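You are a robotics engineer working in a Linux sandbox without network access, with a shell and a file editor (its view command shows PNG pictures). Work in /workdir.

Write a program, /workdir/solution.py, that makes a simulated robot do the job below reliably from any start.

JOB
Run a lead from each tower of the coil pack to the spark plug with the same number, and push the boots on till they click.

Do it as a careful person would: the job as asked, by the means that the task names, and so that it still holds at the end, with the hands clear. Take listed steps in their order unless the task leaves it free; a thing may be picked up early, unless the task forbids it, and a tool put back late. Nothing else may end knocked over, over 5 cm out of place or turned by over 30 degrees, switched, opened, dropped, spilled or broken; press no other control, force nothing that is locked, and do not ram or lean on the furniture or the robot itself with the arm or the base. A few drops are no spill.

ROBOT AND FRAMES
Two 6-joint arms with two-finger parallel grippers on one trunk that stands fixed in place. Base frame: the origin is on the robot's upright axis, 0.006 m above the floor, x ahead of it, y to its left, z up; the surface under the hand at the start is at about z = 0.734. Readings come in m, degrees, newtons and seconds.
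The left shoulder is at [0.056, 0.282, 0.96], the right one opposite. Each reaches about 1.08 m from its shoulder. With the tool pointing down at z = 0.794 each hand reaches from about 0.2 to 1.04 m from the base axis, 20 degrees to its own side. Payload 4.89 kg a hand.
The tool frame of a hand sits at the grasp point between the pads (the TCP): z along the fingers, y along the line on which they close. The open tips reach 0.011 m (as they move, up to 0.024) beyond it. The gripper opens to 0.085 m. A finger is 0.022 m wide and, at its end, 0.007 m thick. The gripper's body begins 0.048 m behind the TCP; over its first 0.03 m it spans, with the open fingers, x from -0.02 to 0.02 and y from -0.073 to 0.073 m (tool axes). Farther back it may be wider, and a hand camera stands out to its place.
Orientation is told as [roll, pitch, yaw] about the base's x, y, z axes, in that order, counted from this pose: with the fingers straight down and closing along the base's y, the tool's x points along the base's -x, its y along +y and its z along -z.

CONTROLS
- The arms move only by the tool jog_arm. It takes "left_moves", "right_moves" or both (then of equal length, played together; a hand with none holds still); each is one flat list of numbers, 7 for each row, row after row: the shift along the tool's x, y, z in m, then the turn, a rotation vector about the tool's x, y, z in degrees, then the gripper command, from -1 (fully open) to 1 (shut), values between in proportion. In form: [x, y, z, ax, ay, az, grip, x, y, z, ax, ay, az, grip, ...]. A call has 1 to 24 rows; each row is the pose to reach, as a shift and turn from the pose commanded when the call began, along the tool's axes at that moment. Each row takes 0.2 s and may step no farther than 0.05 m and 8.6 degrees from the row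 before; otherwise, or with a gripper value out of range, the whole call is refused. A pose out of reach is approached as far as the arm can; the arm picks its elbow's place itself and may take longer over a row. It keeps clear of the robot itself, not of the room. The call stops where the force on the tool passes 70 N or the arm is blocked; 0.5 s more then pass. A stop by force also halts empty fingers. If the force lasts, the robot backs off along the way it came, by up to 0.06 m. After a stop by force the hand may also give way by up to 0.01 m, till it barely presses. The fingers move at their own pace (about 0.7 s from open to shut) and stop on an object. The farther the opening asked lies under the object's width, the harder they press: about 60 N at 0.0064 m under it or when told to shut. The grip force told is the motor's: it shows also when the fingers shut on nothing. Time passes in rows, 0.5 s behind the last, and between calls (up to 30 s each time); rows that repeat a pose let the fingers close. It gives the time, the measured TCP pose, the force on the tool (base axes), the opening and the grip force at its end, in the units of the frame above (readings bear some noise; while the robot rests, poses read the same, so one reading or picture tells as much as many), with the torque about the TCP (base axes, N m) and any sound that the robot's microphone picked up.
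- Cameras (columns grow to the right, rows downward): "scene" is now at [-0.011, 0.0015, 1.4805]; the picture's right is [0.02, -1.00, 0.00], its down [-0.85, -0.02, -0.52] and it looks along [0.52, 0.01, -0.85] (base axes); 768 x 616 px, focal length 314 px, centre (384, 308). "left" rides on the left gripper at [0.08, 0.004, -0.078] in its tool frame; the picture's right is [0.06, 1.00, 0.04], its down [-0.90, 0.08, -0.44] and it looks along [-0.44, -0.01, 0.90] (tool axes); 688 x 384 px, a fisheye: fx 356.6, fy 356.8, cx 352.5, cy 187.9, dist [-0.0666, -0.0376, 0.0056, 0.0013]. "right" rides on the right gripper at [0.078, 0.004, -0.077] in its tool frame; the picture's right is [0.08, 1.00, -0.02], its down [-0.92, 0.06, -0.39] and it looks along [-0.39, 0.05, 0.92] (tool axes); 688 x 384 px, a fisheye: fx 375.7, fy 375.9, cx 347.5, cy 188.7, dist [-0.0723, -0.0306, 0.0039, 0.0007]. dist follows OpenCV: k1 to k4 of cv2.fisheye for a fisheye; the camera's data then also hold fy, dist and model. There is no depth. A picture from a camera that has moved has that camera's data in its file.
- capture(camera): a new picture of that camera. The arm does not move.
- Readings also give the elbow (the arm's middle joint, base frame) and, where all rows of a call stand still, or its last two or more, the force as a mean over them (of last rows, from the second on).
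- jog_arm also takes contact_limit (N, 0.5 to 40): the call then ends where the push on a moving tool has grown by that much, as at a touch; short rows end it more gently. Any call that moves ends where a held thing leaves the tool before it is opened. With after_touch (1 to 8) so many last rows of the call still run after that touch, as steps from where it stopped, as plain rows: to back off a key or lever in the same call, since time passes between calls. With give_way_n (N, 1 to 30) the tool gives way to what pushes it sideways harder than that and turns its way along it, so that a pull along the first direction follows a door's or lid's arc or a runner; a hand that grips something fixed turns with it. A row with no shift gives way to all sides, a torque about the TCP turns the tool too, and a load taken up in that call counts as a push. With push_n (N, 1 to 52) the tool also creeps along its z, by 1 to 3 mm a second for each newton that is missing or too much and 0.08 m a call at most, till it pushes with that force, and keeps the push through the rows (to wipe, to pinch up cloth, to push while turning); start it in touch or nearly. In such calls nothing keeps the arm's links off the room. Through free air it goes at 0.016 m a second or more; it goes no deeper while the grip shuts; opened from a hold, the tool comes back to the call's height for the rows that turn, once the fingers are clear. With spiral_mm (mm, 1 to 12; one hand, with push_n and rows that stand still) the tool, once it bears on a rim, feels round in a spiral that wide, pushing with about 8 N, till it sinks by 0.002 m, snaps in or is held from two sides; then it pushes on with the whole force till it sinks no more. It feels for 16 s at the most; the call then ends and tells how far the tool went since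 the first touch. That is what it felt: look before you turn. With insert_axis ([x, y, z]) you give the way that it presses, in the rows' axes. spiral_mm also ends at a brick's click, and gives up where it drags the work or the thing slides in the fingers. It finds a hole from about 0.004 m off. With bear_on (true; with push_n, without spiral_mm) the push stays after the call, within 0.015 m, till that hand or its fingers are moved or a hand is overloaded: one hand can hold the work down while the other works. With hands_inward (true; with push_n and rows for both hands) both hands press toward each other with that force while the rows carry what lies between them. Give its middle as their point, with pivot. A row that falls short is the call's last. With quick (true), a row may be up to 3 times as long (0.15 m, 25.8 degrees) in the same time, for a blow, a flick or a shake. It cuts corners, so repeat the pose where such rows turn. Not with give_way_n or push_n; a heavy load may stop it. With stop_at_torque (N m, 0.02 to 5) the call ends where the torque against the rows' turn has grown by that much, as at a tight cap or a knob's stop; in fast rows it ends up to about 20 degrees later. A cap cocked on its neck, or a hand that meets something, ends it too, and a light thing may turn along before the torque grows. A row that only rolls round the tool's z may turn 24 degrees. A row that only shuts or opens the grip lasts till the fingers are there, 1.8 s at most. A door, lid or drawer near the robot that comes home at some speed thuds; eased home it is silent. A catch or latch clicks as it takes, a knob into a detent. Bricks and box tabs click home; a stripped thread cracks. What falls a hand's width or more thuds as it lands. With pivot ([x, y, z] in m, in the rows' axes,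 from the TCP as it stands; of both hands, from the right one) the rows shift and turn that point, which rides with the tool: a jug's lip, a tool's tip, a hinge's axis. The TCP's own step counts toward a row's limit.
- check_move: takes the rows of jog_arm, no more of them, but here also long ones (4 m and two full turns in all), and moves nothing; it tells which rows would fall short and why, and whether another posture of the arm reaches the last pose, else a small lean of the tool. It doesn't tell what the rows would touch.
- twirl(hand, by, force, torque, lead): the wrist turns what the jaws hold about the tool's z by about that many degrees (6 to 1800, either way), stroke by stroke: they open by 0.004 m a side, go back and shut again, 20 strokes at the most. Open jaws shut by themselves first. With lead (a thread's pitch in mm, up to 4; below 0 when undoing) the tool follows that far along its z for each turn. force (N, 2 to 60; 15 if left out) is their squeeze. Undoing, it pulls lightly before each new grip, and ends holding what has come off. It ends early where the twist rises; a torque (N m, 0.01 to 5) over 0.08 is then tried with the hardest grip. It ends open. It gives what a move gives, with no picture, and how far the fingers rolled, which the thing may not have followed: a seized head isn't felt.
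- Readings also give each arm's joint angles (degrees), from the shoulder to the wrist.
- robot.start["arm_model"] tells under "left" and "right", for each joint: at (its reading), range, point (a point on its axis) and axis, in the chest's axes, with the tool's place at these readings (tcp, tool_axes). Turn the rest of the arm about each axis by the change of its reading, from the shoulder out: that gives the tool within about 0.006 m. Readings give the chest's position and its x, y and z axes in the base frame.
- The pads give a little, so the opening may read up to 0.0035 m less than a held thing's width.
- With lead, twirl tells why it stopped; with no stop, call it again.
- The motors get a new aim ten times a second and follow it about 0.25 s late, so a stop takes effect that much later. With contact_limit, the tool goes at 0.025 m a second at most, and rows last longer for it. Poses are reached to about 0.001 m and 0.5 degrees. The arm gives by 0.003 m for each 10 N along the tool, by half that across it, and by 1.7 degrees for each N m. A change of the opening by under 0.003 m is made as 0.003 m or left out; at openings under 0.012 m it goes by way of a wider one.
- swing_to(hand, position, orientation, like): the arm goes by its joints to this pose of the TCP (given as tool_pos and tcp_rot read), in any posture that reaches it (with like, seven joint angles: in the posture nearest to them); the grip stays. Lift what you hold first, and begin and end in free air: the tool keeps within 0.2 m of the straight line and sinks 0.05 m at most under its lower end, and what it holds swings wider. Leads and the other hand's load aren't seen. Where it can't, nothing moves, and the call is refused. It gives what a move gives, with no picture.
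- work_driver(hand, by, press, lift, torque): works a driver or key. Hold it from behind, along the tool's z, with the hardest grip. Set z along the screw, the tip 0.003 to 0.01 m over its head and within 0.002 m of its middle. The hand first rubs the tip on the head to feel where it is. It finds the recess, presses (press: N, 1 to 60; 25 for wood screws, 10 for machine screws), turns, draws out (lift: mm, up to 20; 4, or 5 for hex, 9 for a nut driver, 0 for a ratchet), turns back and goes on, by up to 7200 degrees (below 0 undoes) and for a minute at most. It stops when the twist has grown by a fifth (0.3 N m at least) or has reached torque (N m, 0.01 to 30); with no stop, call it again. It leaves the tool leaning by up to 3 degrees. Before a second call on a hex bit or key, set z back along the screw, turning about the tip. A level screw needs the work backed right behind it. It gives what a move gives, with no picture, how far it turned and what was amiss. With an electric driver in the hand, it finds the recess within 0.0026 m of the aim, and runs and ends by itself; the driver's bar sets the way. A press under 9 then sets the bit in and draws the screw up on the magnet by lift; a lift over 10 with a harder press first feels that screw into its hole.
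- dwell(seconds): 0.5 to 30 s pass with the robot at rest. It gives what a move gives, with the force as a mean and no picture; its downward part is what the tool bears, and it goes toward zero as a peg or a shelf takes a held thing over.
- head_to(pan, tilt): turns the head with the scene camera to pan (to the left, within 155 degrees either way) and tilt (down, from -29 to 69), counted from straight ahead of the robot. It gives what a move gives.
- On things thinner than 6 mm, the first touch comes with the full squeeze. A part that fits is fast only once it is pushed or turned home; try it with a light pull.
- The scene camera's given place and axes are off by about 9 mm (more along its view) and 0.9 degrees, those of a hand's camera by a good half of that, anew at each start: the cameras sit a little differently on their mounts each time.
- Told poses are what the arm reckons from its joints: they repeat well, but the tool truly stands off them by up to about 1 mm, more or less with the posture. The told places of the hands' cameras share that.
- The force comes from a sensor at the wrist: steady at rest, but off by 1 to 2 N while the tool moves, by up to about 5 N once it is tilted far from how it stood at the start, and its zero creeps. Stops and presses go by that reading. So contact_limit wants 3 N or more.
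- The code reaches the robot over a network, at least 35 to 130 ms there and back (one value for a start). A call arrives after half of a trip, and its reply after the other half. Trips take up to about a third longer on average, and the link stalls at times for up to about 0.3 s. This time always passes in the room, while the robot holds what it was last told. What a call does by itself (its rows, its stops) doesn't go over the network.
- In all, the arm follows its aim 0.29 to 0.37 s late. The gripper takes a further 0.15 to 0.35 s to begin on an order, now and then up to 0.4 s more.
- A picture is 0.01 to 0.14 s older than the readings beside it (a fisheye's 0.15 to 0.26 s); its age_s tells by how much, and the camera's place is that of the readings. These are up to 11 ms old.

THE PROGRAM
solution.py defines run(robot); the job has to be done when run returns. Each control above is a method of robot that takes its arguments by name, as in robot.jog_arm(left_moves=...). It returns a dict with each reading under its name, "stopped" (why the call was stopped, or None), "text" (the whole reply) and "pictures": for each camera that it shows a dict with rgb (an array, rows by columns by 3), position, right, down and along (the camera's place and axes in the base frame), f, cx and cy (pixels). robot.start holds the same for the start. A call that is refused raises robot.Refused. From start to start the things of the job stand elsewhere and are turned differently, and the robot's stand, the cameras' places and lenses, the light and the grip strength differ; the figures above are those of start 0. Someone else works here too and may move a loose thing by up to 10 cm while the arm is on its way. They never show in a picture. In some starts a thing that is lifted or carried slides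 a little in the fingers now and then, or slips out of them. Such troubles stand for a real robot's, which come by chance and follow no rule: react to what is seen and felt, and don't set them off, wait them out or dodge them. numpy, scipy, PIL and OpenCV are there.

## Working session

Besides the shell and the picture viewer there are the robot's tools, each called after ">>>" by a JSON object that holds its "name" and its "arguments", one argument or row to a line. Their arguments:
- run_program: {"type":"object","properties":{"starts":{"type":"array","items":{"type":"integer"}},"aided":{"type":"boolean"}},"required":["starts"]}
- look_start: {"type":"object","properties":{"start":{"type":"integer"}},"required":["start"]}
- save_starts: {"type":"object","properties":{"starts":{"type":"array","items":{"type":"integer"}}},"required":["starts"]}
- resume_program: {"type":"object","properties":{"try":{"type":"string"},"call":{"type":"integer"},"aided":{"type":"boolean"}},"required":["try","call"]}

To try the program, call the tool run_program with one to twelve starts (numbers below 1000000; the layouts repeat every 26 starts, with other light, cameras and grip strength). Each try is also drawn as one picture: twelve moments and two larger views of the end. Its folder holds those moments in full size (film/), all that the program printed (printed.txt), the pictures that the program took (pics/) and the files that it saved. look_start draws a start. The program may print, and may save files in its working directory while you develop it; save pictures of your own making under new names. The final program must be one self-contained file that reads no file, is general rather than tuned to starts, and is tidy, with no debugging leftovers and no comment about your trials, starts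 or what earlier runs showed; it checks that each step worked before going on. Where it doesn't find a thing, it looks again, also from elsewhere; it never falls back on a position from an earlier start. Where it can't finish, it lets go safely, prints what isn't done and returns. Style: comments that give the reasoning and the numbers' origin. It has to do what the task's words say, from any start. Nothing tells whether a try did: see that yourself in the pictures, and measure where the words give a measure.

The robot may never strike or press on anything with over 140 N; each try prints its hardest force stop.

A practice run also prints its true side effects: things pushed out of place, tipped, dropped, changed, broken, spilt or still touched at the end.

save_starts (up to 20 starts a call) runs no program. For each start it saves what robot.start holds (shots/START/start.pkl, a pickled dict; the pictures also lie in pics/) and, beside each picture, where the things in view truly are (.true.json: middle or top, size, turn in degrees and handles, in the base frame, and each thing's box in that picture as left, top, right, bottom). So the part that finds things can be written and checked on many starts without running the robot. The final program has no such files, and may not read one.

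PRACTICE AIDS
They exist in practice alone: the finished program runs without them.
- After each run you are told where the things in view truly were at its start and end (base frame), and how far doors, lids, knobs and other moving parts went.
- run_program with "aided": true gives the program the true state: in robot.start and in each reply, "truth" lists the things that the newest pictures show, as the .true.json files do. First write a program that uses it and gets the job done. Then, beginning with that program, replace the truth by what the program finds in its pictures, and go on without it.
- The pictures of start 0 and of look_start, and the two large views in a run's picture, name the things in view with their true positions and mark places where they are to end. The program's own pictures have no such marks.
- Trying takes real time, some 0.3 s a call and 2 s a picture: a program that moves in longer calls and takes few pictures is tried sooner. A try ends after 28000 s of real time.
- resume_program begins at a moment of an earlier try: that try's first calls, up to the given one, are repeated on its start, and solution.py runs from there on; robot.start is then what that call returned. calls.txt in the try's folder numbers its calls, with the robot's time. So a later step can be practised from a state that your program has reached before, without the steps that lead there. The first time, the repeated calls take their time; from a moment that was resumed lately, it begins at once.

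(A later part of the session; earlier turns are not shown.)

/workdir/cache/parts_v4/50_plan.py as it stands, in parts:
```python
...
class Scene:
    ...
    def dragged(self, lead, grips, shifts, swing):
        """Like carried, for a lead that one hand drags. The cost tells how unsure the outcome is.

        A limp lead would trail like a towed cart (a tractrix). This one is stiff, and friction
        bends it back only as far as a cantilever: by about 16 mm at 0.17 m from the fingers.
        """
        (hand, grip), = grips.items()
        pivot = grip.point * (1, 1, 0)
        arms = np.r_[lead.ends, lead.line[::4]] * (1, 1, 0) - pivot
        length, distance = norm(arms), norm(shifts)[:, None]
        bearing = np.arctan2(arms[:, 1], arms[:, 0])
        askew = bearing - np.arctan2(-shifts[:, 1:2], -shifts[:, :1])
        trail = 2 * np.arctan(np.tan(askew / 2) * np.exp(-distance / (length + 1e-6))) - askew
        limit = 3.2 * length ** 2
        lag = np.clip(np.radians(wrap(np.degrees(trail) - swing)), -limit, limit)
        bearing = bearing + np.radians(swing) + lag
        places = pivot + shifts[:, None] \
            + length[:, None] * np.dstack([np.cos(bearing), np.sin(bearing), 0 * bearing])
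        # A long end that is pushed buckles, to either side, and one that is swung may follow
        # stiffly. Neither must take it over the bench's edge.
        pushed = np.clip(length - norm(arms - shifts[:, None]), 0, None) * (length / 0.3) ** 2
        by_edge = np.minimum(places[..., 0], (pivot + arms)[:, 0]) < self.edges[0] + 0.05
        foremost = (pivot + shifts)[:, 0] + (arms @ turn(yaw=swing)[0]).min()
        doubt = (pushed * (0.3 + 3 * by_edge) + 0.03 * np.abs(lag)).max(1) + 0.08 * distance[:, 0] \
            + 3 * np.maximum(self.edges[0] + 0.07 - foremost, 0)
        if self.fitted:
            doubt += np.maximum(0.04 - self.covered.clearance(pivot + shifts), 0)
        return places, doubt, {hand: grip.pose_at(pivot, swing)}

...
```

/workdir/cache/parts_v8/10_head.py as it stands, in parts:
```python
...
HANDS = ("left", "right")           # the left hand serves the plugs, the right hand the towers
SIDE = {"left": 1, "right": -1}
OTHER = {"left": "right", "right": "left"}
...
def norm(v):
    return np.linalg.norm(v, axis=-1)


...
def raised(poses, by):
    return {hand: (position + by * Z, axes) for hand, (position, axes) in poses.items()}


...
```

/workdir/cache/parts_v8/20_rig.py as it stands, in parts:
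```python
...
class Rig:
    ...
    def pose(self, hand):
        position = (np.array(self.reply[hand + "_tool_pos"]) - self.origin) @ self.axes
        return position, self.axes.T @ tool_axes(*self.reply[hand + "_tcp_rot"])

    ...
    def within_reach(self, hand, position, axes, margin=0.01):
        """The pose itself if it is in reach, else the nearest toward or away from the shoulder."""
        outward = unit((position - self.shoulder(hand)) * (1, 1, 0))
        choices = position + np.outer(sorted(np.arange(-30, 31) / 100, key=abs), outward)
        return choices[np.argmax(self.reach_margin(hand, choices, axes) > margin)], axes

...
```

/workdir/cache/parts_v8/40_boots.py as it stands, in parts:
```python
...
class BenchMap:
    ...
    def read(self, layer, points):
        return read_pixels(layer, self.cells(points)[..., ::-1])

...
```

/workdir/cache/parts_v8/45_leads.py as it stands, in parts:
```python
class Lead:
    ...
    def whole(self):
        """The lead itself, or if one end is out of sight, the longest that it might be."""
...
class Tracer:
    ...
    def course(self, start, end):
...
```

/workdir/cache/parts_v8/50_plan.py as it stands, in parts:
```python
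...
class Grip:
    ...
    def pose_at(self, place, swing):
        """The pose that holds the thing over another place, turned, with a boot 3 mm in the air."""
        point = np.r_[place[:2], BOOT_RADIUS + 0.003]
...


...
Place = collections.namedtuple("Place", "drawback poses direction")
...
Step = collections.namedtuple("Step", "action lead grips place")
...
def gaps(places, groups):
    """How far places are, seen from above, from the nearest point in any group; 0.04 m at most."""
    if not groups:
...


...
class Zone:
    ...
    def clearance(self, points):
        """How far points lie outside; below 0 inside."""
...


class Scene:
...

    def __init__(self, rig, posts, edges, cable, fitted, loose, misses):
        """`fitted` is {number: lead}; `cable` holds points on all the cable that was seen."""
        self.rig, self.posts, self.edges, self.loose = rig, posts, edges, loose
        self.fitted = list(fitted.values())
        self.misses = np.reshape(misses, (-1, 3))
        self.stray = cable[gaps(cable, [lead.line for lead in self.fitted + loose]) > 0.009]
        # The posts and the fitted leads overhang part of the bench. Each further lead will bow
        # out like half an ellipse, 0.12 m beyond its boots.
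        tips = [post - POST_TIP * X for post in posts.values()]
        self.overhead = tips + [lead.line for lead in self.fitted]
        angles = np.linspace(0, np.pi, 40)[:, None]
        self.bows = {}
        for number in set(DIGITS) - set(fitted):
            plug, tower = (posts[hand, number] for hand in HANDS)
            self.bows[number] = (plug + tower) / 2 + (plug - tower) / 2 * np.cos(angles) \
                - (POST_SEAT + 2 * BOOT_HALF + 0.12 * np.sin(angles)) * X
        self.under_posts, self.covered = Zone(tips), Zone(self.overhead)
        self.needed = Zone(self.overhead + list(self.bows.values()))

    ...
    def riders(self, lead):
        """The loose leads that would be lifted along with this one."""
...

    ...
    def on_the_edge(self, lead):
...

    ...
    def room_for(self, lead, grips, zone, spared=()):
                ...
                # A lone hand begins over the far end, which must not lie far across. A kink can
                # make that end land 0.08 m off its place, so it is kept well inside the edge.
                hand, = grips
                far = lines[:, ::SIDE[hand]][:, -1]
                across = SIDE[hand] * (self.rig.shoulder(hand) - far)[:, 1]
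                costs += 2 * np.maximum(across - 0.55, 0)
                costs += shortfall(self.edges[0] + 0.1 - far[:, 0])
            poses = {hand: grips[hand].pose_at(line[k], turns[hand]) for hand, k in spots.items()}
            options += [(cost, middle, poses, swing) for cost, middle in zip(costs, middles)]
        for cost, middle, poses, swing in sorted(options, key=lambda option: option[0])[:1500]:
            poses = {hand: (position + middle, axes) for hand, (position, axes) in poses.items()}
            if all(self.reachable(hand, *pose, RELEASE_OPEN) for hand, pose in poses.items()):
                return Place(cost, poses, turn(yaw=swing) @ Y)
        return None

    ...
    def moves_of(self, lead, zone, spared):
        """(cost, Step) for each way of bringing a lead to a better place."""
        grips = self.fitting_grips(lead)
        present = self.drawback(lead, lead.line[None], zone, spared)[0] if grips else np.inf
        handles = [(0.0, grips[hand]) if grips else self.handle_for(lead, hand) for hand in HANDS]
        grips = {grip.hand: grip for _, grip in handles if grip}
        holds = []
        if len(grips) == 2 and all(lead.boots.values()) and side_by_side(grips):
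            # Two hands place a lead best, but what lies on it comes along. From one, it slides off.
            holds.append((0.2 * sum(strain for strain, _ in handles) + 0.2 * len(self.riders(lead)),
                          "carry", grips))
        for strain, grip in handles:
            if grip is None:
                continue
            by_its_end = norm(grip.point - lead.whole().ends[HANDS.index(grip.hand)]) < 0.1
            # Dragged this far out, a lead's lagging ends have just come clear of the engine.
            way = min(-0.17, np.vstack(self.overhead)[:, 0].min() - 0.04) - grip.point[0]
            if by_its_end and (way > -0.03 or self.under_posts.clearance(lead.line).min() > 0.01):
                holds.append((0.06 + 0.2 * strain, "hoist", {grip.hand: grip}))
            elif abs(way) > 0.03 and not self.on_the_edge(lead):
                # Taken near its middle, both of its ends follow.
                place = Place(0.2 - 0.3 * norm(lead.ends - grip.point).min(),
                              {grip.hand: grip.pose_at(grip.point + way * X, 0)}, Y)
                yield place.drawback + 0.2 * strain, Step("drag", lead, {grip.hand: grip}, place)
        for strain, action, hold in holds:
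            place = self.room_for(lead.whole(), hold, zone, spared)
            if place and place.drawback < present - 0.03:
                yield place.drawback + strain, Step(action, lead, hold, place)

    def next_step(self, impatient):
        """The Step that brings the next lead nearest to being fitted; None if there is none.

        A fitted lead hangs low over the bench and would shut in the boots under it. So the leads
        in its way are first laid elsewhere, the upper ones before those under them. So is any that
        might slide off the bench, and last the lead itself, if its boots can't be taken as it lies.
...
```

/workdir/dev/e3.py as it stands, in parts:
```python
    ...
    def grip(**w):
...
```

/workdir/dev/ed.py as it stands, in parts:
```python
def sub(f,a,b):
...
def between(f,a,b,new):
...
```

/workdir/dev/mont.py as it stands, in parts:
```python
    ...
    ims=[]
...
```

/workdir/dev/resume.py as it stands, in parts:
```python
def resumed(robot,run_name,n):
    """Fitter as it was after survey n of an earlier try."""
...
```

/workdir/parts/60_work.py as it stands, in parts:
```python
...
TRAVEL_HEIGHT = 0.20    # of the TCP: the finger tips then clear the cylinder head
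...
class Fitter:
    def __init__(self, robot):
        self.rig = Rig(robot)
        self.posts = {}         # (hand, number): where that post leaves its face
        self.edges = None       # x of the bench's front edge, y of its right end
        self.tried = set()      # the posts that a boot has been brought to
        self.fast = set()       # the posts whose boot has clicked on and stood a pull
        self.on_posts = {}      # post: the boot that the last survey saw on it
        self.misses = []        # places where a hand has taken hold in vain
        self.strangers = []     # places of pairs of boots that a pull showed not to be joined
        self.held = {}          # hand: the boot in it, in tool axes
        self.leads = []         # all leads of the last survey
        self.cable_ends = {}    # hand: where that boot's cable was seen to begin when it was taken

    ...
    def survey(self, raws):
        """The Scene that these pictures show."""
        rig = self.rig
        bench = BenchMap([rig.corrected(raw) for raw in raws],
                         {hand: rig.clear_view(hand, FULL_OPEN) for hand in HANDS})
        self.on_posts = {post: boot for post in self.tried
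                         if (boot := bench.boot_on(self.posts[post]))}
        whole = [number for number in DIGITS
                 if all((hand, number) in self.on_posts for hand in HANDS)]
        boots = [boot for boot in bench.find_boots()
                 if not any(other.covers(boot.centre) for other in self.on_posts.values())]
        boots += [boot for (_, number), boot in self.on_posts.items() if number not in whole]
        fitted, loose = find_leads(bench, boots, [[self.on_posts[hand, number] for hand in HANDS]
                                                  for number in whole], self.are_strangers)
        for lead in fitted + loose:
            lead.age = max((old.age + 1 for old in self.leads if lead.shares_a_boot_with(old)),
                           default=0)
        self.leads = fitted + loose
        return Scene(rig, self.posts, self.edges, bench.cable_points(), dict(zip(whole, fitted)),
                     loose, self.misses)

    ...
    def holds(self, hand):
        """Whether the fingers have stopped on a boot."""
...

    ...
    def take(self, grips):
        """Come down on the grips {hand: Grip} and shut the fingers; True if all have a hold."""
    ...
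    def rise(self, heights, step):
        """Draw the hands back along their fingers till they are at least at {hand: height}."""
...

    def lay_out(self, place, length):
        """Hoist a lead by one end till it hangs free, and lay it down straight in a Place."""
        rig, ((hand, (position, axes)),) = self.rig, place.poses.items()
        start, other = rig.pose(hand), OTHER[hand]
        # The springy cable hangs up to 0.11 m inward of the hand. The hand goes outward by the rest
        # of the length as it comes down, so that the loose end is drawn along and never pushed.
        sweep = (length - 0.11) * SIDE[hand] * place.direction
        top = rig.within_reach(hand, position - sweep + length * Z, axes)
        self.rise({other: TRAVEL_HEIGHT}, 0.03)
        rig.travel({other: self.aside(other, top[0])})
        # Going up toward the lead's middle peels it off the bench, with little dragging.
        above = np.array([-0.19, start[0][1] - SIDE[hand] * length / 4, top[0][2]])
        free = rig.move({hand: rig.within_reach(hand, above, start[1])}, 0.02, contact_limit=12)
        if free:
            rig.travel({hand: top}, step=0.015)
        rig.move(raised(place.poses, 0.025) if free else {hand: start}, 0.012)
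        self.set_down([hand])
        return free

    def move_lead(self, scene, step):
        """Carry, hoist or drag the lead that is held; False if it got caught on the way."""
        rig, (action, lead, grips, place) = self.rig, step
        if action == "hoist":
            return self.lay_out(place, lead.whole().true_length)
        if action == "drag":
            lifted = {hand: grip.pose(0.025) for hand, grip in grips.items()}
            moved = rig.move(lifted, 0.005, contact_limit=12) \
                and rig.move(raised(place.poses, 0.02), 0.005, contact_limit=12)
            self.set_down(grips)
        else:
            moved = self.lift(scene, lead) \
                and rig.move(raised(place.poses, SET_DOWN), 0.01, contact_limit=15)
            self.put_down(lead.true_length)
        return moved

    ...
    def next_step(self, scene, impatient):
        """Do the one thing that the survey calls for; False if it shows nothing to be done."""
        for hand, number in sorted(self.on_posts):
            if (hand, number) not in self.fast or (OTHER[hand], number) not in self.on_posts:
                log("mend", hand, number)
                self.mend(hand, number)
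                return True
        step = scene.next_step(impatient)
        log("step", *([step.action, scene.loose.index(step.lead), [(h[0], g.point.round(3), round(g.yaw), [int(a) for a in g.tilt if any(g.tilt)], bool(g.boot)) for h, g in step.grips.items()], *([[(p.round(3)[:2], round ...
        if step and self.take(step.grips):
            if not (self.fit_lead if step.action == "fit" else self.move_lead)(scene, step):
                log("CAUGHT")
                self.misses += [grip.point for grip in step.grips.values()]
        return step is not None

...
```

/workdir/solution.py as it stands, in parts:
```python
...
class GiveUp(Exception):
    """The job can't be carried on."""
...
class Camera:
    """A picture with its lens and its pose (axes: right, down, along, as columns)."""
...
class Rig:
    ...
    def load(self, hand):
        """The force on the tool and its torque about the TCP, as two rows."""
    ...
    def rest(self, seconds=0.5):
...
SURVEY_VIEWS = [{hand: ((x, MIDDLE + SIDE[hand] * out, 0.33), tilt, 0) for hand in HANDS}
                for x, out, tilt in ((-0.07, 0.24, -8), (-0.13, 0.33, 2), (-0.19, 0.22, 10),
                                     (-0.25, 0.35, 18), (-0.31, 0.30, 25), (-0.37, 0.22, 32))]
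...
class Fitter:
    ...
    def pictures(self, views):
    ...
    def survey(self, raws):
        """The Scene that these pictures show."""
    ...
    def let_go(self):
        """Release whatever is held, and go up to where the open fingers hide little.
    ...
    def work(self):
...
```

View /workdir/view/a.jpg

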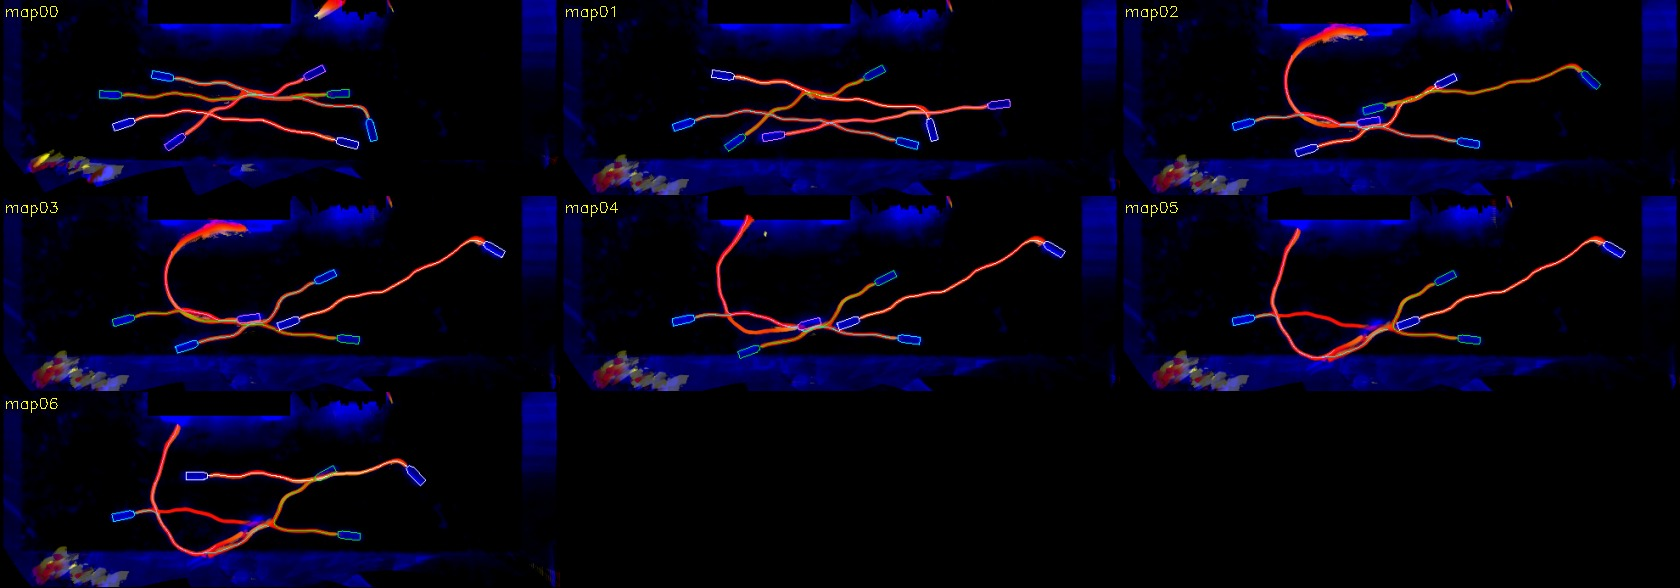

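```bash
cd /workdir && python3 dev/maps.py 038_start5999 6 14 && cat parts/45_leads.py
```

```text
class Lead:
    """A cable's course (points 5 mm apart) from left to right, and its boots (None if unseen)."""

    def __init__(self, course, boots):
        order = 1 if course[0, 1] > course[-1, 1] else -1
        run = np.r_[0, np.cumsum(norm(np.diff(course[::order, :2], axis=0)))]
        marks = np.linspace(0, run[-1], int(run[-1] / 0.005) + 2)
        self.course = np.column_stack([np.interp(marks, run, c) for c in course[::order].T])
        self.length = run[-1]       # as traced; the true one is the nearer of the two made
        self.true_length = min(CABLE_LENGTHS, key=lambda made: abs(made - self.length))
        self.boots = dict(zip(HANDS, boots[::order]))
        # The centres of the left and the right boot; an unseen one continues the cable.
        self.ends = np.array([
            boot.centre if boot else course[0] + BOOT_HALF * unit(course[0] - course[:8][-1])
            for boot, course in zip(self.boots.values(), (self.course, self.course[::-1]))])
        left, right = (np.linspace(tail, 2 * end - tail, 11)[1:]
                       for end, tail in zip(self.ends, self.course[[0, -1]]))
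        self.line = np.vstack([left[::-1], self.course, right])     # from mouth to mouth
        self.age = 0        # for how many rounds it has lain like this

    def whole(self):
        """The lead itself, or if one end is out of sight, the longest that it might be."""
        hidden = [end for end, boot in zip((0, -1), self.boots.values()) if boot is None]
        if len(hidden) != 1 or self.length > CABLE_LENGTHS[1]:
            return self
        course = self.course[::1 if hidden[0] else -1]
        beyond = course[-1] + (CABLE_LENGTHS[1] - self.length) * unit(course[-1] - course[0])
        return Lead(np.vstack([course, beyond]), (*filter(None, self.boots.values()), None))

    def shares_a_boot_with(self, other):
        return any(a and b and norm(a.centre - b.centre) < 0.01
                   for a in self.boots.values() for b in other.boots.values())

    def lies_under(self, other):
        """Whether the other lead lies on this one anywhere.

        Where they meet, the upper one is higher, but by hardly more than the map's noise. So it
        counts for as much as a cable's thickness which of them was laid down later.
        """
        gap, nearest = cKDTree(other.line[:, :2]).query(self.line[:, :2])
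        offset = other.line[nearest] - self.line
        side = np.cross(unit(np.gradient(self.line, axis=0)), offset)[:, 2]
        for run in ndimage.find_objects(ndimage.label(gap < 0.035)[0]):
            apart = np.abs(side[run]) > 0.008
            higher = offset[run][apart, 2].sum() / max(apart.sum(), 1) \
                + 2 * CABLE_RADIUS * np.sign(self.age - other.age)
            crosses = side[run].min() < -0.004 and side[run].max() > 0.004
            if gap[run].min() < 0.008 and higher > (0 if crosses else 0.001):
                return True
        return False

    def misfit(self, covered, bench):
        """How unlike a real lead this is: by its length, by gaps in the cable, and by kinks."""
        gap = 0.005 * np.sum(bench.read(covered, self.course) < 0.3)
        stretch = abs(self.length - self.true_length)
        ways = [-boot.axis for boot in [self.boots["left"]] if boot]
        ways += list(np.diff(self.course[::4], axis=0))
        ways += [boot.axis for boot in [self.boots["right"]] if boot]
        bends = wrap(np.diff([heading(way) for way in ways]))
        self.info = (round(self.length, 3), round(gap, 3), round(np.sum((bends / 40) ** 2), 1))
        return 2 * np.log1p((stretch / 0.008) ** 2) + stretch / 0.04 + gap / 0.01 \
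            + np.sum((bends / 40) ** 2)


class Tracer:
    """Follows cables through the map as cheapest paths."""

    def __init__(self, bench, boots):
        self.bench = bench
        # A cable may run on unseen under a boot or under the engine.
        self.covered = np.maximum(cv2.GaussianBlur(bench.cable, (0, 0), 1.0),
                                  np.float32(0.35) * (bench.grid[..., 0] > 0))
        for boot in boots:
            self.covered = np.maximum(self.covered,
                                      np.float32(0.35) * boot.covers(bench.grid + boot.centre * Z))
        near = ndimage.distance_transform_edt(bench.cable < 0.5) * bench.CELL < 0.035
        self.points = bench.grid[near]
        self.on_cable = bench.cable[near] > 0.5
        self.tree = cKDTree(self.points)
        toll = 1 + 12 * (1 - self.covered[near]) ** 2
        a, b = self.tree.query_pairs(2.3 * bench.CELL, output_type="ndarray").T
        self.graph = sparse.csr_matrix((norm(self.points[a] - self.points[b]) * (toll[a] + toll[b]),
                                        (a, b)), shape=(len(toll),) * 2)

    def _paths_from(self, point):
        return dijkstra(self.graph, directed=False, indices=self.tree.query(point * (1, 1, 0))[1],
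                        return_predecessors=True)

    def course(self, start, end):
        before = self._paths_from(start)[1]
        nodes = [self.tree.query(end * (1, 1, 0))[1]]
        while before[nodes[-1]] >= 0:
            nodes.append(before[nodes[-1]])
        course = np.vstack([start, self.points[nodes[::-1]], end])
        heights = self.bench.read(self.bench.height * (self.bench.cable > 0.3), course)
        course[:, 2] = np.maximum(ndimage.median_filter(heights, 9), CABLE_RADIUS)
        return ndimage.gaussian_filter1d(course, 1.5, axis=0, mode="nearest")

    def stray(self, leads):
        """Which nodes, on the bench before the engine, lie on cable of none of these leads."""
        known = np.vstack([lead.course for lead in leads] + [X]) * (1, 1, 0)
        return self.on_cable & (cKDTree(known).query(self.points)[0] > 0.015) \
            & (np.abs(self.points[:, 0] + 0.15) < 0.165) & (self.points[:, 1] < 0.4)

    def farthest(self, start, among):
        """The far end of the cable that begins here; each gap on the way counts against a node."""
        gain = norm(self.points - start) - self._paths_from(start)[0] / 8
        return self.points[np.argmax(np.where(among, gain, gain - 1))]


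def find_leads(bench, boots, finished, barred):
    """Pair the boots up into leads, so that all of them together fit the map best.

    `finished` holds pairs of boots that are known to be joined. `barred(a, b)` tells whether a
    pull has shown two boots not to be. Returns the finished leads and the others.
    """
    tracer = Tracer(bench, boots + [boot for pair in finished for boot in pair])
    fitted = [Lead(tracer.course(a.tail, b.tail), (a, b)) for a, b in finished]
    options = {}
    for a, b in itertools.combinations(boots, 2):
        if not barred(a, b):
            lead = Lead(tracer.course(a.tail, b.tail), (a, b))
            options[a, b] = (lead.misfit(tracer.covered, bench), lead)

    @functools.cache
    def best(rest):
        if not rest:
            return 0.0, []
        cost, leads = best(rest[1:])
        choices = [(cost + 10, leads)]      # the price of leaving a boot unpaired
        for other in rest[1:]:
            if (rest[0], other) in options:
                own_cost, lead = options[rest[0], other]
                cost, leads = best(tuple(boot for boot in rest[1:] if boot is not other))
                choices.append((cost + own_cost, leads + [lead]))
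        return min(choices, key=lambda choice: choice[0])

    leads = list(best(tuple(boots))[1])
    # Where a boot is hidden under the engine, its cable is followed as far as it shows.
    single = [boot for boot in boots if not any(boot in lead.boots.values() for lead in leads)]
    for boot in single + [None]:
        stray = tracer.stray(fitted + leads)
        if stray.sum() > 100 and len(fitted + leads) < 4:
            inmost = tracer.points[stray][np.argsort(tracer.points[stray, 1])[stray.sum() // 2]]
            start = boot.tail if boot else tracer.farthest(inmost, stray)
            lead = Lead(tracer.course(start, tracer.farthest(start, stray)), (boot, None))
            if lead.length > (0.05 if boot else 0.1):
                leads.append(lead)
    return fitted, leads
```

View /workdir/view/a.jpg

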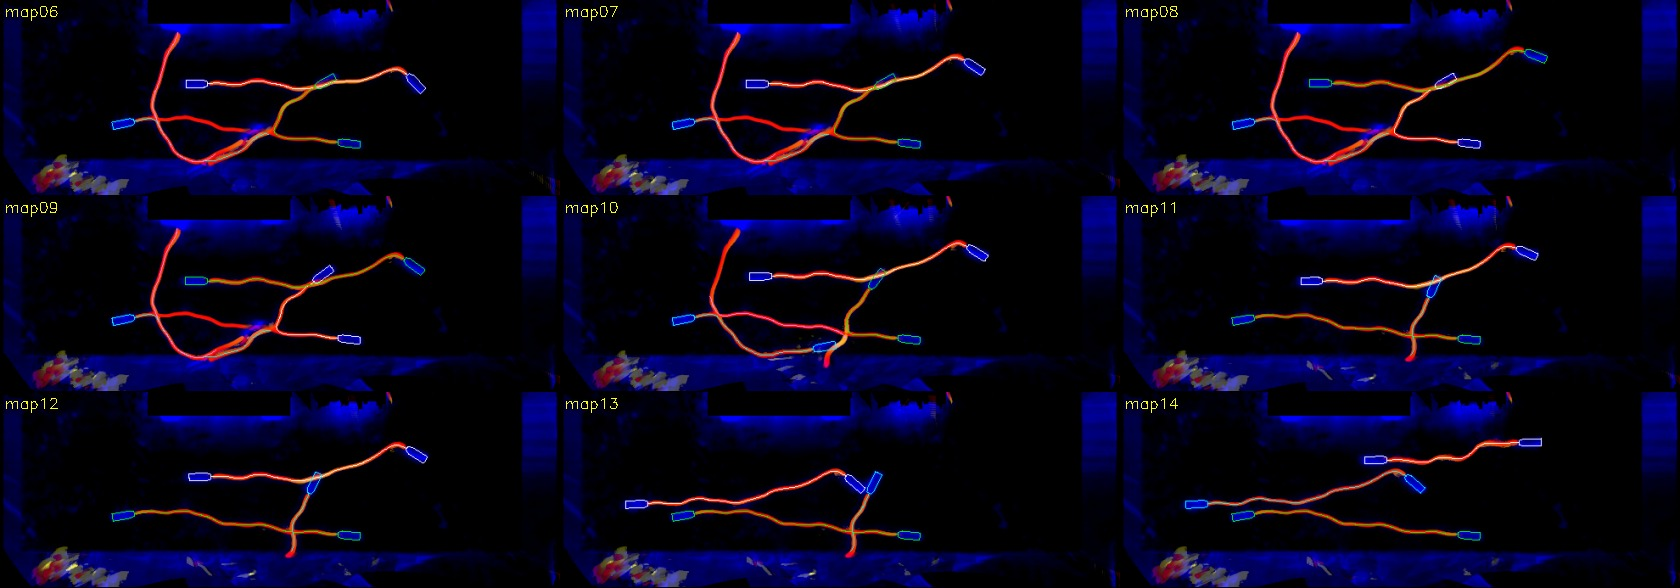

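```bash
cd /workdir && cat dev/resume.py dev/x.py dev/tail.py dev/ed.py dev/build.sh dev/tiny.sh; sed -n 38,80p dev/lib.py; cat dev/t11.py dev/t10.py
```

```text
def resumed(robot,run_name,n):
    """Fitter as it was after survey n of an earlier try."""
    import glob
    now=robot.start; s=int(run_name.split('start')[1])
    p=f'/workdir/runs/{run_name}/start.pkl'
    start=pickle.load(open(p,'rb')) if glob.glob(p) else pickle.load(open(sorted(glob.glob(f'/workdir/runs/0[01]?_start{s}/data.pkl'))[-1],'rb'))['start']
    class Proxy:
        def __getattr__(self,k): return start if k=='start' else getattr(robot,k)
    F=Fitter(Proxy()); D=pickle.load(open(f'/workdir/runs/{run_name}/survey{n:02d}.pkl','rb'))
    F.rig.reply=now; F.rig.origin,F.rig.axes,F.rig.mount_error=D['origin'],D['axes'],D['mount']; F.__dict__.update(D['state'])
    return F
def run(robot):
    name='031_start154' if robot.start['time_s']<180 else '031_start145'
    F=resumed(robot,name,1); rig=F.rig; rig.opening={'left':0.0,'right':0.0}
    H=[h for h in pickle.load(open(f'/workdir/runs/{name}/hand.pkl','rb')) if abs(h['time']-rig.reply['time_s'])<5]
    F.held={h['cam']['name']:Boot(*h['guess']) for h in H}; rig.rest(); number=min(DIGITS,key=lambda n:abs(F.posts['left',n][1]-rig.pose('left')[0][1]))
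    idle={hand: rig.load(hand) for hand in HANDS}
    print('RESULT',all(F.start_boot(hand, number, idle[hand]) for hand in HANDS) and all(F.seat(hand, number, idle[hand]) for hand in HANDS))
    F.let_go()
    print(' '*2500+'.')


# ======================= development only =======================
import pickle, time, resource
np.set_printoptions(precision=4, suppress=True, linewidth=200, legacy="1.25")
def log(*a): print("  .", *a)
def _instrument():
    T0=time.time(); N=[0]; S={}
    jog=Rig.jog
    def jog2(self,rows,**o):
        r=jog(self,rows,**o)
        ex=[l for l in self.reply['text'].split('\n') if not l.startswith(('left','right','chest','head','time','stops so'))]
        if self.reply['stopped'] or ex: log('REPLY',self.reply['time_s'],str(self.reply['stopped'])[:110],[e[:150] for e in ex if not e.startswith('stopped')],[(h,self.pose(h)[0],self.force(h).round(1),self.width(h)) for h in rows])
        return r
    Rig.jog=jog2
    move=Rig.move
    def move2(self,goals,*a,**o):
        r=move(self,goals,*a,**o)
        if not r: log('MOVE FAILED',self.reply['time_s'],[(h,g[0],self._way_to(h,g).round(3)) for h,g in goals.items()])
        return r
    Rig.move=move2
    init=BenchMap.__init__
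    def init2(self,cameras,clear): init(self,cameras,clear); S['bench']=self
    BenchMap.__init__=init2
    lih=Fitter.look_in_hand; H=[]
    rp=Rig.raw_picture
    def rp2(self,name):
        o=self.robot.capture(camera=name); S['raw']=Camera(name,o['pictures'][name]); S['truth']=o.get('truth'); return S['raw']
    Rig.raw_picture=rp2
    def lih2(self,hand):
        g=self.held.get(hand); r=lih(self,hand); p,R=self.rig.pose(hand); t=None
        if S['truth']:
            t=[(((np.array(x['centre'])-self.rig.origin)@self.rig.axes)-p)@R for x in S['truth'] if x['name']=='lead boot']
            t=min(t,key=norm) if t else None; log('   true',t)
        H.append(dict(cam=r.__dict__,guess=g and (g.centre,g.axis,g.size),width=self.rig.width(hand),true=t,time=self.rig.reply['time_s']))
        pickle.dump(H,open('hand.pkl','wb')); return r
    Fitter.look_in_hand=lih2
    survey=Fitter.survey
    def survey2(self,*a,**k):
        sc=survey(self,*a,**k); M=S.pop('bench'); n=N[0]; N[0]+=1
        print('=== survey',n,'robot',round(self.rig.reply['time_s']),'real',round(time.time()-T0),'MB',resource.getrusage(0).ru_maxrss//1024)
        for l in sc.fitted+sc.loose: log('F' if l in sc.fitted else 'L',round(l.length,3),getattr(l,'info',''),[(b.centre.round(3),round(heading(b.axis))) if b else None for b in l.boots.values()])
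        im=np.dstack([-M.grey[4],M.cable*np.clip(M.height/.04,0,1),M.cable]); im=np.ascontiguousarray(np.clip(im*255,0,255).astype(np.uint8))
        for k,l in enumerate(sc.fitted+sc.loose):
            col=[(255,255,255),(0,255,0),(255,255,0),(255,128,255)][k%4]
            cv2.polylines(im,[(M.cells(l.course)[:,::-1]*8).astype(np.int32)],False,col,1,shift=3)
            for b in l.boots.values():
                if b: cv2.polylines(im,[cv2.convexHull((M.cells(b.place(b.RIMS))[:,::-1]*8).astype(np.int32))],True,col,1,shift=3)
        cv2.imwrite(f'map{n:02d}.png',im[250:20:-1,::-1])
        pickle.dump(dict(cams=[c.__dict__ for c in M.cameras],clear=M.clear,origin=self.rig.origin,axes=self.rig.axes,mount=self.rig.mount_error,state={k:v for k,v in self.__dict__.items() if k in('posts','edges','tried','fast','misses','strangers')}),open(f'survey{n:02d}.pkl','wb'))
        return sc
    Fitter.survey=survey2
_instrument()

_run=run
def run(robot):
    pickle.dump(robot.start,open('start.pkl','wb'))
    try: _run(robot)
    finally: print(' '*2500+'.')
def sub(f,a,b):
    s=open(f).read(); assert s.count(a)==1,(f,a,s.count(a)); open(f,'w').write(s.replace(a,b))
def between(f,a,b,new):
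    s=open(f).read(); i=s.index(a); j=s.index(b,i) if b else len(s); open(f,'w').write(s[:i]+new+s[j:])
H='parts/10_head.py'; R='parts/20_rig.py'; E='parts/30_engine.py'; LB='parts/35_labels.py'; B='parts/40_boots.py'; L='parts/45_leads.py'; P='parts/50_plan.py'; W='parts/60_work.py'
cd /workdir; cat parts/*.py dev/tail.py > solution.py; python3 -c "import ast;ast.parse(open('solution.py').read())" && python3 -c "exec(open('solution.py').read())"
for r in "$@"; do echo "##### $r"; grep "step \|MISS\|CAUGHT\|seated\|slid\|left the tool\|not on one\|mend\|done\|not fin\|Error\|thud" runs/$r/printed.txt | sed 's/^  \. step \([a-z]*\) \(.\).*/\n\1\2/; s/^  \. seated \(.\)[a-z]* \([0-9-]*\) \([0-9-]*\) \([0-9.-]*\).*/\1\2:\3N\/\4/; s/.*left the tool.*/SLIP/; s/.*REPLY.*thud.*/THUD/; s/^  \. //; s/a boot has slid.*/SLID/' | tr '\n' ' ' | sed 's/  / | /g'; echo; done
def scene_of(run,n):
    """(Fitter, Scene) of a survey, cached."""
    D=survey_of(run,n); s=int(run.split('start')[1]); p=f'/workdir/runs/{run}/start.pkl'
    start=pickle.load(open(p,'rb')) if os.path.exists(p) else pickle.load(open(data_path(s),'rb'))['start']
    F=Fitter(Fake(start)); F.rig.origin,F.rig.axes,F.rig.mount_error=D['origin'],D['axes'],D['mount']; F.__dict__.update(D['state'])
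    c=f'/workdir/cache/S_{run}_{n}.pkl'
    if not os.path.exists(c):
        F.rig.corrected=lambda c:c; keep={}; init=Scene.__init__
        def grab(self,rig,posts,edges,bench,fitted,loose,*a,**k): keep.update(cable=bench,nums=list(fitted),leads=[[(l.course,[b and (b.centre,b.axis,b.size) for b in l.boots.values()]) for l in q] for q in (fitted.values(),loose)])
        Scene.__init__=grab
        try: F.survey(D['cams'])
        finally: Scene.__init__=init
        keep['on']={k:(b.centre,b.axis) for k,b in F.on_posts.items()}; pickle.dump(keep,open(c,'wb'))
    K=pickle.load(open(c,'rb')); F.on_posts={k:Boot(*b) for k,b in K['on'].items()}
    class M:
        cable_points=staticmethod(lambda:K['cable'])
    fitted,loose=([Lead(c,[b and Boot(*b) for b in bs]) for c,bs in q] for q in K['leads'])
    return F,Scene(F.rig,F.posts,F.edges,K['cable'],dict(zip(K['nums'],fitted)),loose,F.misses)
exec(open('/workdir/dev/lib.py').read())
for a in sys.argv[1:]:
    run,n=a.split(':'); F,sc=scene_of(run,int(n)); t=time.time()
    for l in sc.loose: print('  L',round(l.length,3),l.ends.round(3).tolist(),[bool(b) for b in l.boots.values()],sc.on_the_edge(l))
    step=sc.next_step(False)
    print(a,round(time.time()-t),*([step.action, sc.loose.index(step.lead), [(h[0], g.point.round(3), round(g.yaw), bool(g.boot)) for h, g in step.grips.items()], step.place and [(p.round(3)[:2], round(heading(-a[:, 0])),round(heading(step.place.direction))) for p, a in step.place.poses.values()]] if step else []))
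exec(open('/workdir/dev/lib.py').read())
np.set_printoptions(precision=3,legacy='1.25')
V='-v' in sys.argv
if not V:
    def log(*a): pass
posts={(h,n):np.array([0,y,.06]) for h,ns,ys in (('left',(1,2,3,4),(.12,.04,-.04,-.12)),('right',(1,4,2,3),(-.26,-.3,-.34,-.38))) for n,y in zip(ns,ys)}
ims=[]
def draw(F,sc,txt):
    im=np.zeros((150,430,3),np.uint8); f=lambda p:((np.array([.45,.04])-np.asarray(p)[...,1::-1])*380*8).astype(np.int32)
    g=level_grid(np.arange(-.35,0,.002),np.arange(-.7,.45,.002),0); c=g[np.abs(sc.needed.clearance(g))<.001]; q=f(c)//8; im[q[:,1],q[:,0]]=90
    cv2.line(im,f([sc.edges[0],.45])//8,f([sc.edges[0],-.7])//8,(90,90,90))
    for l in F:
        col=[(255,255,255),(0,255,0),(255,255,0),(255,128,255)][l.k]
        cv2.polylines(im,[f(l.line)],False,col,1,16,3); cv2.polylines(im,[f(l.line[1:9]),f(l.line[-9:-1])],False,col,5,16,3)
    cv2.putText(im,txt,(2,12),0,.42,(0,255,255)); ims.append(im)
def layout(s):
    rig,cams,L,b=load2(s); d,B=pickle.load(open(f'cache/M{s}.pkl','rb')); M=BenchMap.__new__(BenchMap); M.__dict__=d; B=[Boot(c,a,z*1.06) for c,a,z in B]
    _,F=find_leads(M,B,[],lambda a,b:False); edges=np.percentile(b,1,axis=0)[:2]-.012
    M.cable=M.cable*0
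    for k,l in enumerate(F): l.k=k
    return rig,M,F,edges
def lead_from(line):
    return Lead(line[10:-10],[Boot(line[5]*(1,1,0)+.009*Z,line[0]-line[10]),Boot(line[-6]*(1,1,0)+.009*Z,line[-1]-line[-11])])
for s in map(int,[a for a in sys.argv[1:] if a[0]!='-'] if 't10' in sys.argv[0] else []):
    t=time.time(); rig,M,F,edges=layout(s); out=[]; FIT={}
    sc=Scene(rig,posts,edges,np.zeros((0,3)),FIT,F,[]); und=[(a.k,c.k) for a in F for c in F if a is not c and a.lies_under(c)]; draw(F,sc,f'{s} under {und}')
    drawn=False
    for it in range(14):
        sc=Scene(rig,posts,edges,np.zeros((0,3)),FIT,F,[]); st=sc.next_step(False)
        if st is None: out.append('STUCK' if F else ''); break
        act,l,G,PL=st; P=PL and PL.poses
        for o in F+list(FIT.values()): o.age+=1
        if P is None:
            n=sc.number_for(l); b=sc.bows[n]-.02*Z
            if len(FIT)==2 and not drawn: draw(F+list(FIT.values()),sc,' '.join(o[:2] for o in out)); drawn=True
            FIT[n]=Lead(b,[Boot(posts[h,n]-.0455*X,X) for h in HANDS]); FIT[n].k=l.k
            F=[o for o in F if o is not l]; out.append(f'F{l.k}'+'t'*sc.trapped(l)+'!'*len(sc.riders(l))); continue
        pt={h:P[h][0]+P[h][1]@g.axes.T@(g.point-g.position) for h,g in G.items()}
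        if act=='drag':
            (h,g),=G.items(); line=l.line+pt[h]-g.point; line[:,0]+=np.minimum(5*norm(l.line-g.point)**3,.7*(g.point-pt[h])[0])
        elif act=='hoist':
            (h,g),=G.items(); w=l.whole(); k=norm(w.line-g.point).argmin(); d=-PL.direction
            line=pt[h]+np.outer(np.arange(len(w.line))-k,d)*.0049
        else:
            k=[norm(l.line-G[h].point).argmin() for h in HANDS]
            line=pt['left']+np.outer((np.arange(len(l.line))-k[0])/(k[1]-k[0]),pt['right']-pt['left'])
        if V: print('move',[(h,g.point,round(g.yaw),g.tilt,bool(g.boot),pt[h]) for h,g in G.items()])
        line[:,2]=.0045
        n=lead_from(line); n.k=l.k
        F=[n if o is l else o for o in F]; out.append(act[0]+str(l.k)+'!'*len(sc.riders(l))+''.join('Bc'[not g.boot]+('/' if any(g.tilt) else '') for g in G.values()))
    if not drawn: draw(F,sc,' '.join(out))
    print(s,round(time.time()-t),und,' '.join(out),flush=True)
if ims: mont(ims,'view/b.jpg' if '-b' in sys.argv else 'view/a.jpg',4,430,150)
```

```bash
cd /workdir && python3 - <<'EOF'
exec(open('dev/ed.py').read())
# (a) places already used
sub(P,"cable, fitted, loose, misses):","cable, fitted, loose, misses, used):")
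sub(P,"        self.misses = np.reshape(misses, (-1, 3))\n","        self.misses, self.used = (np.reshape(points, (-1, 3)) for points in (misses, used))\n")
sub(P,"""            options += [(cost, middle, poses, swing)""","""            # A kinked lead springs out of the place it is laid in, and would do so again.
            for position, _ in poses.values():
                costs += 0.1 / len(poses) * np.sum(
                    norm(middles[:, None] + position - self.used) < 0.04, axis=1)
            options += [(cost, middle, poses, swing)""")
sub(W,"        self.strangers = [] ","        self.used = []          # places where a hand has laid a lead since the last was fitted\n        self.strangers = [] ")
sub(W,"loose, self.misses)","loose, self.misses, self.used)")
sub(W,"""        if step and self.take(step.grips):
""","""        if step and self.take(step.grips):
            self.used = self.used + [position for position, _ in step.place.poses.values()] \\
                if step.place else []
""")
between(P,"        for strain, grip in handles:\n            if grip is None:","        for strain, action, hold in holds:",'''        for strain, grip in handles:
            if grip is None:
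                continue
            by_its_end = norm(grip.point - lead.whole().ends[HANDS.index(grip.hand)]) < 0.1
            # Dragged this far out, a lead's lagging ends have just come clear of the engine.
            way = min(-0.17, np.vstack(self.overhead)[:, 0].min() - 0.04) - grip.point[0]
            # The stiff cable is pushed along, less and less, up to 0.3 m to the hand's side.
            pushed = way * np.maximum(1 - np.abs(lead.line - grip.point)[:, 1] / 0.3, 0)
            at_risk = self.on_the_edge(lead) or (lead.line[:, 0] + pushed)[pushed < -0.02].min(
                initial=0) < self.edges[0] + 0.02
            if at_risk or by_its_end and (way > -0.03
                                          or self.under_posts.clearance(lead.line).min() > 0.01):
                # The first 0.12 m of a hoisted lead stay level, so what lies there rides up.
                level = lead.line[norm(lead.line - grip.point) < 0.12]
                laden = gaps(level, [rider.line for rider in self.riders(lead)]).min() < 0.01
                holds.append((0.06 + 0.2 * strain + 0.3 * (not by_its_end) + 0.5 * laden,
                              "hoist", {grip.hand: grip}))
            elif abs(way) > 0.03:
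                # Taken near its middle, both of its ends follow.
                place = Place(0.2 - 0.3 * norm(lead.ends - grip.point).min(),
                              {grip.hand: grip.pose_at(grip.point + way * X, 0)}, Y)
                yield place.drawback + 0.2 * strain, Step("drag", lead, {grip.hand: grip}, place)
''')
between(W,"    def lay_out(self, place, length):","        self.rise({other: TRAVEL_HEIGHT}, 0.03)",'''    def lay_out(self, place, length, outer=0.0):
        """Hoist a lead by one hand till it hangs free, and lay it down straight in a Place.

        `outer` is how much of its length lies on the hand's outer side.
        """
        rig, ((hand, (position, axes)),) = self.rig, place.poses.items()
        start, other = rig.pose(hand), OTHER[hand]
        # The springy cable hangs up to 0.11 m inward of the hand. The hand goes outward by the rest
        # of the length as it comes down, so that the loose end is drawn along and never pushed.
        # From where the outer end touches the bench, it goes straight down.
        sweep = max(length - outer - 0.11, 0.0) * SIDE[hand] * place.direction
        top = rig.within_reach(hand, position - sweep + length * Z, axes)
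''')
sub(W,"raised(place.poses, 0.025) if free","raised(place.poses, max(outer, 0.025)) if free")
sub(W,"""            return self.lay_out(place, lead.whole().true_length)
""","""            (hand, grip), = grips.items()
            lead = lead.whole()
            outer = 0.005 * norm(lead.course[::SIDE[hand]] - grip.point).argmin()
            return self.lay_out(place, lead.true_length, outer)
""")
sub('dev/lib.py',"loose,F.misses)","loose,F.misses,[])")
s=open('dev/t10.py').read().replace("FIT,F,[])","FIT,F,[],[])"); open('dev/t10.py','w').write(s)
EOF
python3 dev/t11.py 038_start5999:1 038_start5999:2 038_start5999:3 038_start5999:4 038_start5999:5 038_start5999:6 2>&1 | cut -c1-250
```

```text
  L 0.484 [[-0.116, 0.135, 0.01], [-0.244, -0.358, 0.01]] [True, True] False
  L 0.325 [[-0.274, 0.106, 0.01], [-0.112, -0.221, 0.01]] [True, True] False
  L 0.489 [[-0.232, 0.227, 0.01], [-0.276, -0.299, 0.01]] [True, True] False
  L 0.487 [[-0.26, 0.016, 0.01], [-0.185, -0.515, 0.011]] [True, True] False
  . plans [(1, 0, True, [0, 3], [0]), (0, 0, True, [3, 1, 0], [3]), (3, 0, True, [0, 1, 3], []), (2, 0, True, [3, 1, 0], [3, 1])]
  . moves [(np.float64(1.275), 0, 'carry'), (np.float64(1.633), 0, 'hoist')]
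038_start5999:1 5 carry 0 [('l', array([-0.116,  0.135,  0.01 ]), 81, True), ('r', array([-0.244, -0.358,  0.01 ]), -165, True)] [(array([-0.195, -0.076]), 98, 98), (array([-0.124, -0.58 ]), -83, 98)]
  L 0.327 [[-0.293, 0.079, 0.012], [-0.131, -0.248, 0.011]] [True, True] False
  L 0.485 [[-0.195, -0.081, 0.012], [-0.127, -0.59, 0.011]] [True, True] False
  L 0.49 [[-0.232, 0.228, 0.01], [-0.276, -0.302, 0.009]] [True, True] False
  L 0.288 [[-0.047, 0.106, 0.009], [-0.227, -0.067, 0.01]] [False, True] False
  . plans [(2, 0, True, [1, 3, 0, 2], [0, 3]), (1, 0, False, [1, 3, 0, 2], []), (3, 0, False, [1, 3, 0, 2], []), (0, 0, False, [1, 3, 0, 2], [1, 2])]
  . moves [(np.float64(2.19), 0, 'drag'), (np.float64(2.226), 0, 'hoist'), (np.float64(0.154), 1, 'carry'), (np.float64(0.209), 1, 'hoist'), (np.float64(2.406), 2, 'carry'), (np.float64(2.204), 2, 'hoist'), (np.float64(2.068), 2, 'hoist'), (np.float6
038_start5999:2 4 carry 1 [('l', array([-0.154, -0.265,  0.005]), 90, False), ('r', array([-0.127, -0.59 ,  0.011]), -133, True)] [(array([-0.125, -0.126]), 104, 102), (array([-0.058, -0.445]), -78, 102)]
  L 0.485 [[-0.238, -0.161, 0.01], [-0.064, -0.645, 0.01]] [True, True] False
  L 0.49 [[-0.232, 0.228, 0.009], [-0.277, -0.302, 0.009]] [True, True] False
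  L 0.326 [[-0.293, 0.078, 0.011], [-0.131, -0.248, 0.011]] [True, True] False
  L 0.287 [[-0.047, 0.106, 0.009], [-0.228, -0.067, 0.011]] [False, True] False
  . plans [(0, 0, True, [3, 1, 2], []), (3, 0, False, [1, 2], [1]), (2, 0, True, [3, 1, 2], []), (1, 0, True, [3, 1, 2], [2])]
  . moves [(np.float64(1.245), 1, 'carry'), (np.float64(1.386), 1, 'hoist'), (np.float64(1.115), 1, 'hoist'), (np.float64(0.011), 2, 'carry'), (np.float64(0.227), 2, 'hoist'), (np.float64(0.134), 2, 'hoist'), (np.float64(1.231), 3, 'drag')]
038_start5999:3 4 carry 2 [('l', array([-0.293,  0.078,  0.011]), 108, True), ('r', array([-0.131, -0.248,  0.011]), -65, True)] [(array([-0.229, -0.295]), 106, 106), (array([-0.129, -0.645]), -74, 106)]
  L 0.485 [[-0.238, -0.161, 0.01], [-0.064, -0.645, 0.01]] [True, True] False
  L 0.323 [[-0.305, 0.073, 0.01], [-0.134, -0.248, 0.009]] [True, True] True
  L 0.493 [[-0.231, 0.228, 0.009], [-0.277, -0.303, 0.009]] [True, True] False
  L 0.422 [[0.037, 0.069, 0.003], [-0.241, -0.069, 0.016]] [False, True] False
  . plans [(1, 0, True, [3, 2], [2]), (2, 0, True, [1, 3, 2], [3]), (0, 0, False, [1, 3, 2], []), (3, 0, False, [1, 3, 2], [])]
  . moves [(np.float64(1.244), 2, 'carry'), (np.float64(1.875), 2, 'hoist'), (np.float64(1.113), 2, 'hoist'), (np.float64(0.729), 3, 'hoist')]
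038_start5999:4 3 hoist 3 [('l', array([-0.075,  0.13 ,  0.005]), -36, False)] [(array([-0.119,  0.209]), 35, 74)]
  L 0.485 [[-0.238, -0.161, 0.01], [-0.064, -0.645, 0.01]] [True, True] False
  L 0.309 [[-0.133, -0.248, 0.01], [-0.277, -0.304, 0.009]] [True, True] False
  L 0.381 [[-0.231, 0.228, 0.01], [-0.246, -0.135, 0.007]] [True, False] True
  L 0.409 [[0.007, 0.09, 0.004], [-0.29, -0.007, 0.003]] [False, False] True
  . plans [(0, 0, True, [2, 1, 3], []), (3, 0, False, [2, 1], [2]), (1, 0, False, [2, 3], []), (2, 0, False, [2, 1, 3], [])]
  . moves [(np.float64(0.104), 1, 'hoist'), (np.float64(-0.117), 2, 'hoist'), (np.float64(0.094), 2, 'hoist'), (np.float64(0.637), 3, 'hoist'), (np.float64(1.632), 3, 'hoist')]
038_start5999:5 4 hoist 2 [('l', array([-0.231,  0.228,  0.01 ]), 102, True)] [(array([-0.068,  0.389]), 110, 74)]
  L 0.485 [[-0.137, 0.055, 0.01], [-0.135, -0.46, 0.01]] [True, True] False
  L 0.307 [[-0.132, -0.248, 0.01], [-0.277, -0.304, 0.009]] [True, True] False
  L 0.383 [[-0.231, 0.228, 0.009], [-0.248, -0.137, 0.008]] [True, False] True
  L 0.411 [[0.007, 0.09, 0.005], [-0.29, -0.009, 0.003]] [False, False] True
  . plans [(0, 0, True, [0, 3, 2, 1], []), (3, 0, False, [0, 2, 1], [2]), (1, 0, False, [0, 3, 2], [0, 2]), (2, 0, False, [0, 3, 2, 1], [])]
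  . moves [(np.float64(0.003), 0, 'carry'), (np.float64(0.21), 0, 'hoist'), (np.float64(0.075), 0, 'hoist'), (np.float64(2.076), 1, 'hoist'), (np.float64(-0.128), 2, 'hoist'), (np.float64(0.065), 2, 'hoist'), (np.float64(0.644), 3, 'hoist'), (np.floa
038_start5999:6 6 hoist 2 [('l', array([-0.231,  0.228,  0.009]), 102, True)] [(array([-0.143,  0.337]), 118, 82)]
```

```bash
cd /workdir && cat > dev/x.py <<'EOF'
def run(robot):
    name='038_start5999'; t=robot.start['time_s']; n=1 if t<150 else 3 if t<280 else 4 if t<330 else 5
    F=resumed(robot,name,n); rig=F.rig; rig.rest()
    rig.corrected=lambda c:c
    def cf(d):
        c=Camera.__new__(Camera); c.__dict__.update(d); return c
    for k in range(n): F.survey([cf(c) for c in pickle.load(open(f'/workdir/runs/{name}/survey{k:02d}.pkl','rb'))['cams']])
    del rig.corrected
    F.set_up=lambda:F.pictures(SURVEY_VIEWS)
    def stop(*a): raise GiveUp('first fit reached')
    F.fit_lead=stop
    try: F.work()
    except GiveUp as e: print('not finished',e); F.let_go()
    print(' '*2500+'.')
EOF
cat parts/*.py dev/tail.py dev/resume.py dev/x.py > solution.py; python3 -c "exec(open('solution.py').read())"
```

```text
(no output)
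```

>>> {"name": "resume_program", "arguments": {
  "try": "038_start5999",
  "call": 153
}}

```text
start 5999: the program ran to its end; ended at 428 s after 104 calls; force stops 0; side effects: wj lead3 a on the floor; wj lead3 b is still touched; picture: runs/040_start5999/film.png
truly, at the start (base frame, m): plug lead middle [0.425, 0.044, 0.753]; lead boot middle [0.395, 0.305, 0.757], turned -157.0 degrees; lead boot middle [0.401, -0.221, 0.757], turned -9.0 degrees; plug lead middle [0.496, -0.04, 0.755]; lead boot middle [0.516, 0.224, 0.758], turned -146.0 degrees; lead boot middle [0.438, -0.276, 0.757], turned -71.0 degrees; plug lead middle [0.483, 0.076, 0.757]; lead boot middle [0.461, 0.342, 0.757], turned -177.0 degrees; lead boot middle [0.514, -0.189, 0.758], turned -18.0 degrees; plug lead middle [0.472, 0.032, 0.756]; lead boot middle [0.366, 0.18, 0.758], turned 37.0 degrees; lead boot middle [0.556, -0.127, 0.757], turned -147.0 degrees; lead chart middle [0.917, -0.267, 0.874], turned -81.0 degrees
truly, at the end (base frame, m): plug lead middle [0.408, 0.042, 0.753]; lead boot middle [0.396, 0.306, 0.757], turned -163.0 degrees; lead boot middle [0.4, -0.225, 0.757], turned -1.0 degrees; plug lead middle [0.551, -0.316, 0.755]; lead boot middle [0.427, -0.082, 0.757], turned -151.0 degrees; lead boot middle [0.647, -0.545, 0.757], turned -25.0 degrees; plug lead middle [0.276, -0.024, 0.08]; lead boot middle [0.522, -0.091, 0.017], turned 79.0 degrees; lead boot middle [0.049, 0.081, 0.15], turned -131.0 degrees; plug lead middle [0.522, -0.379, 0.758]; lead boot middle [0.47, -0.204, 0.758], turned -164.0 degrees; lead boot middle [0.59, -0.546, 0.757], turned 15.0 degrees; lead chart middle [0.917, -0.267, 0.874], turned -81.0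 degrees
                                                                                                                                                                                                                                                                                                                                                                                                                                                                                                                                                                                                                                                                                                                                                                                                                                                                                                                                                                                                                                                                                                                                                                                                                                                                                                                                                                                                                                                                                                                                                                                                                                                                                                                                                                                                                                                                                                                                                                                                                                                                                                                                                                                                                                                                                                                                                                                                                                                                                       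                                                                                                           .
```

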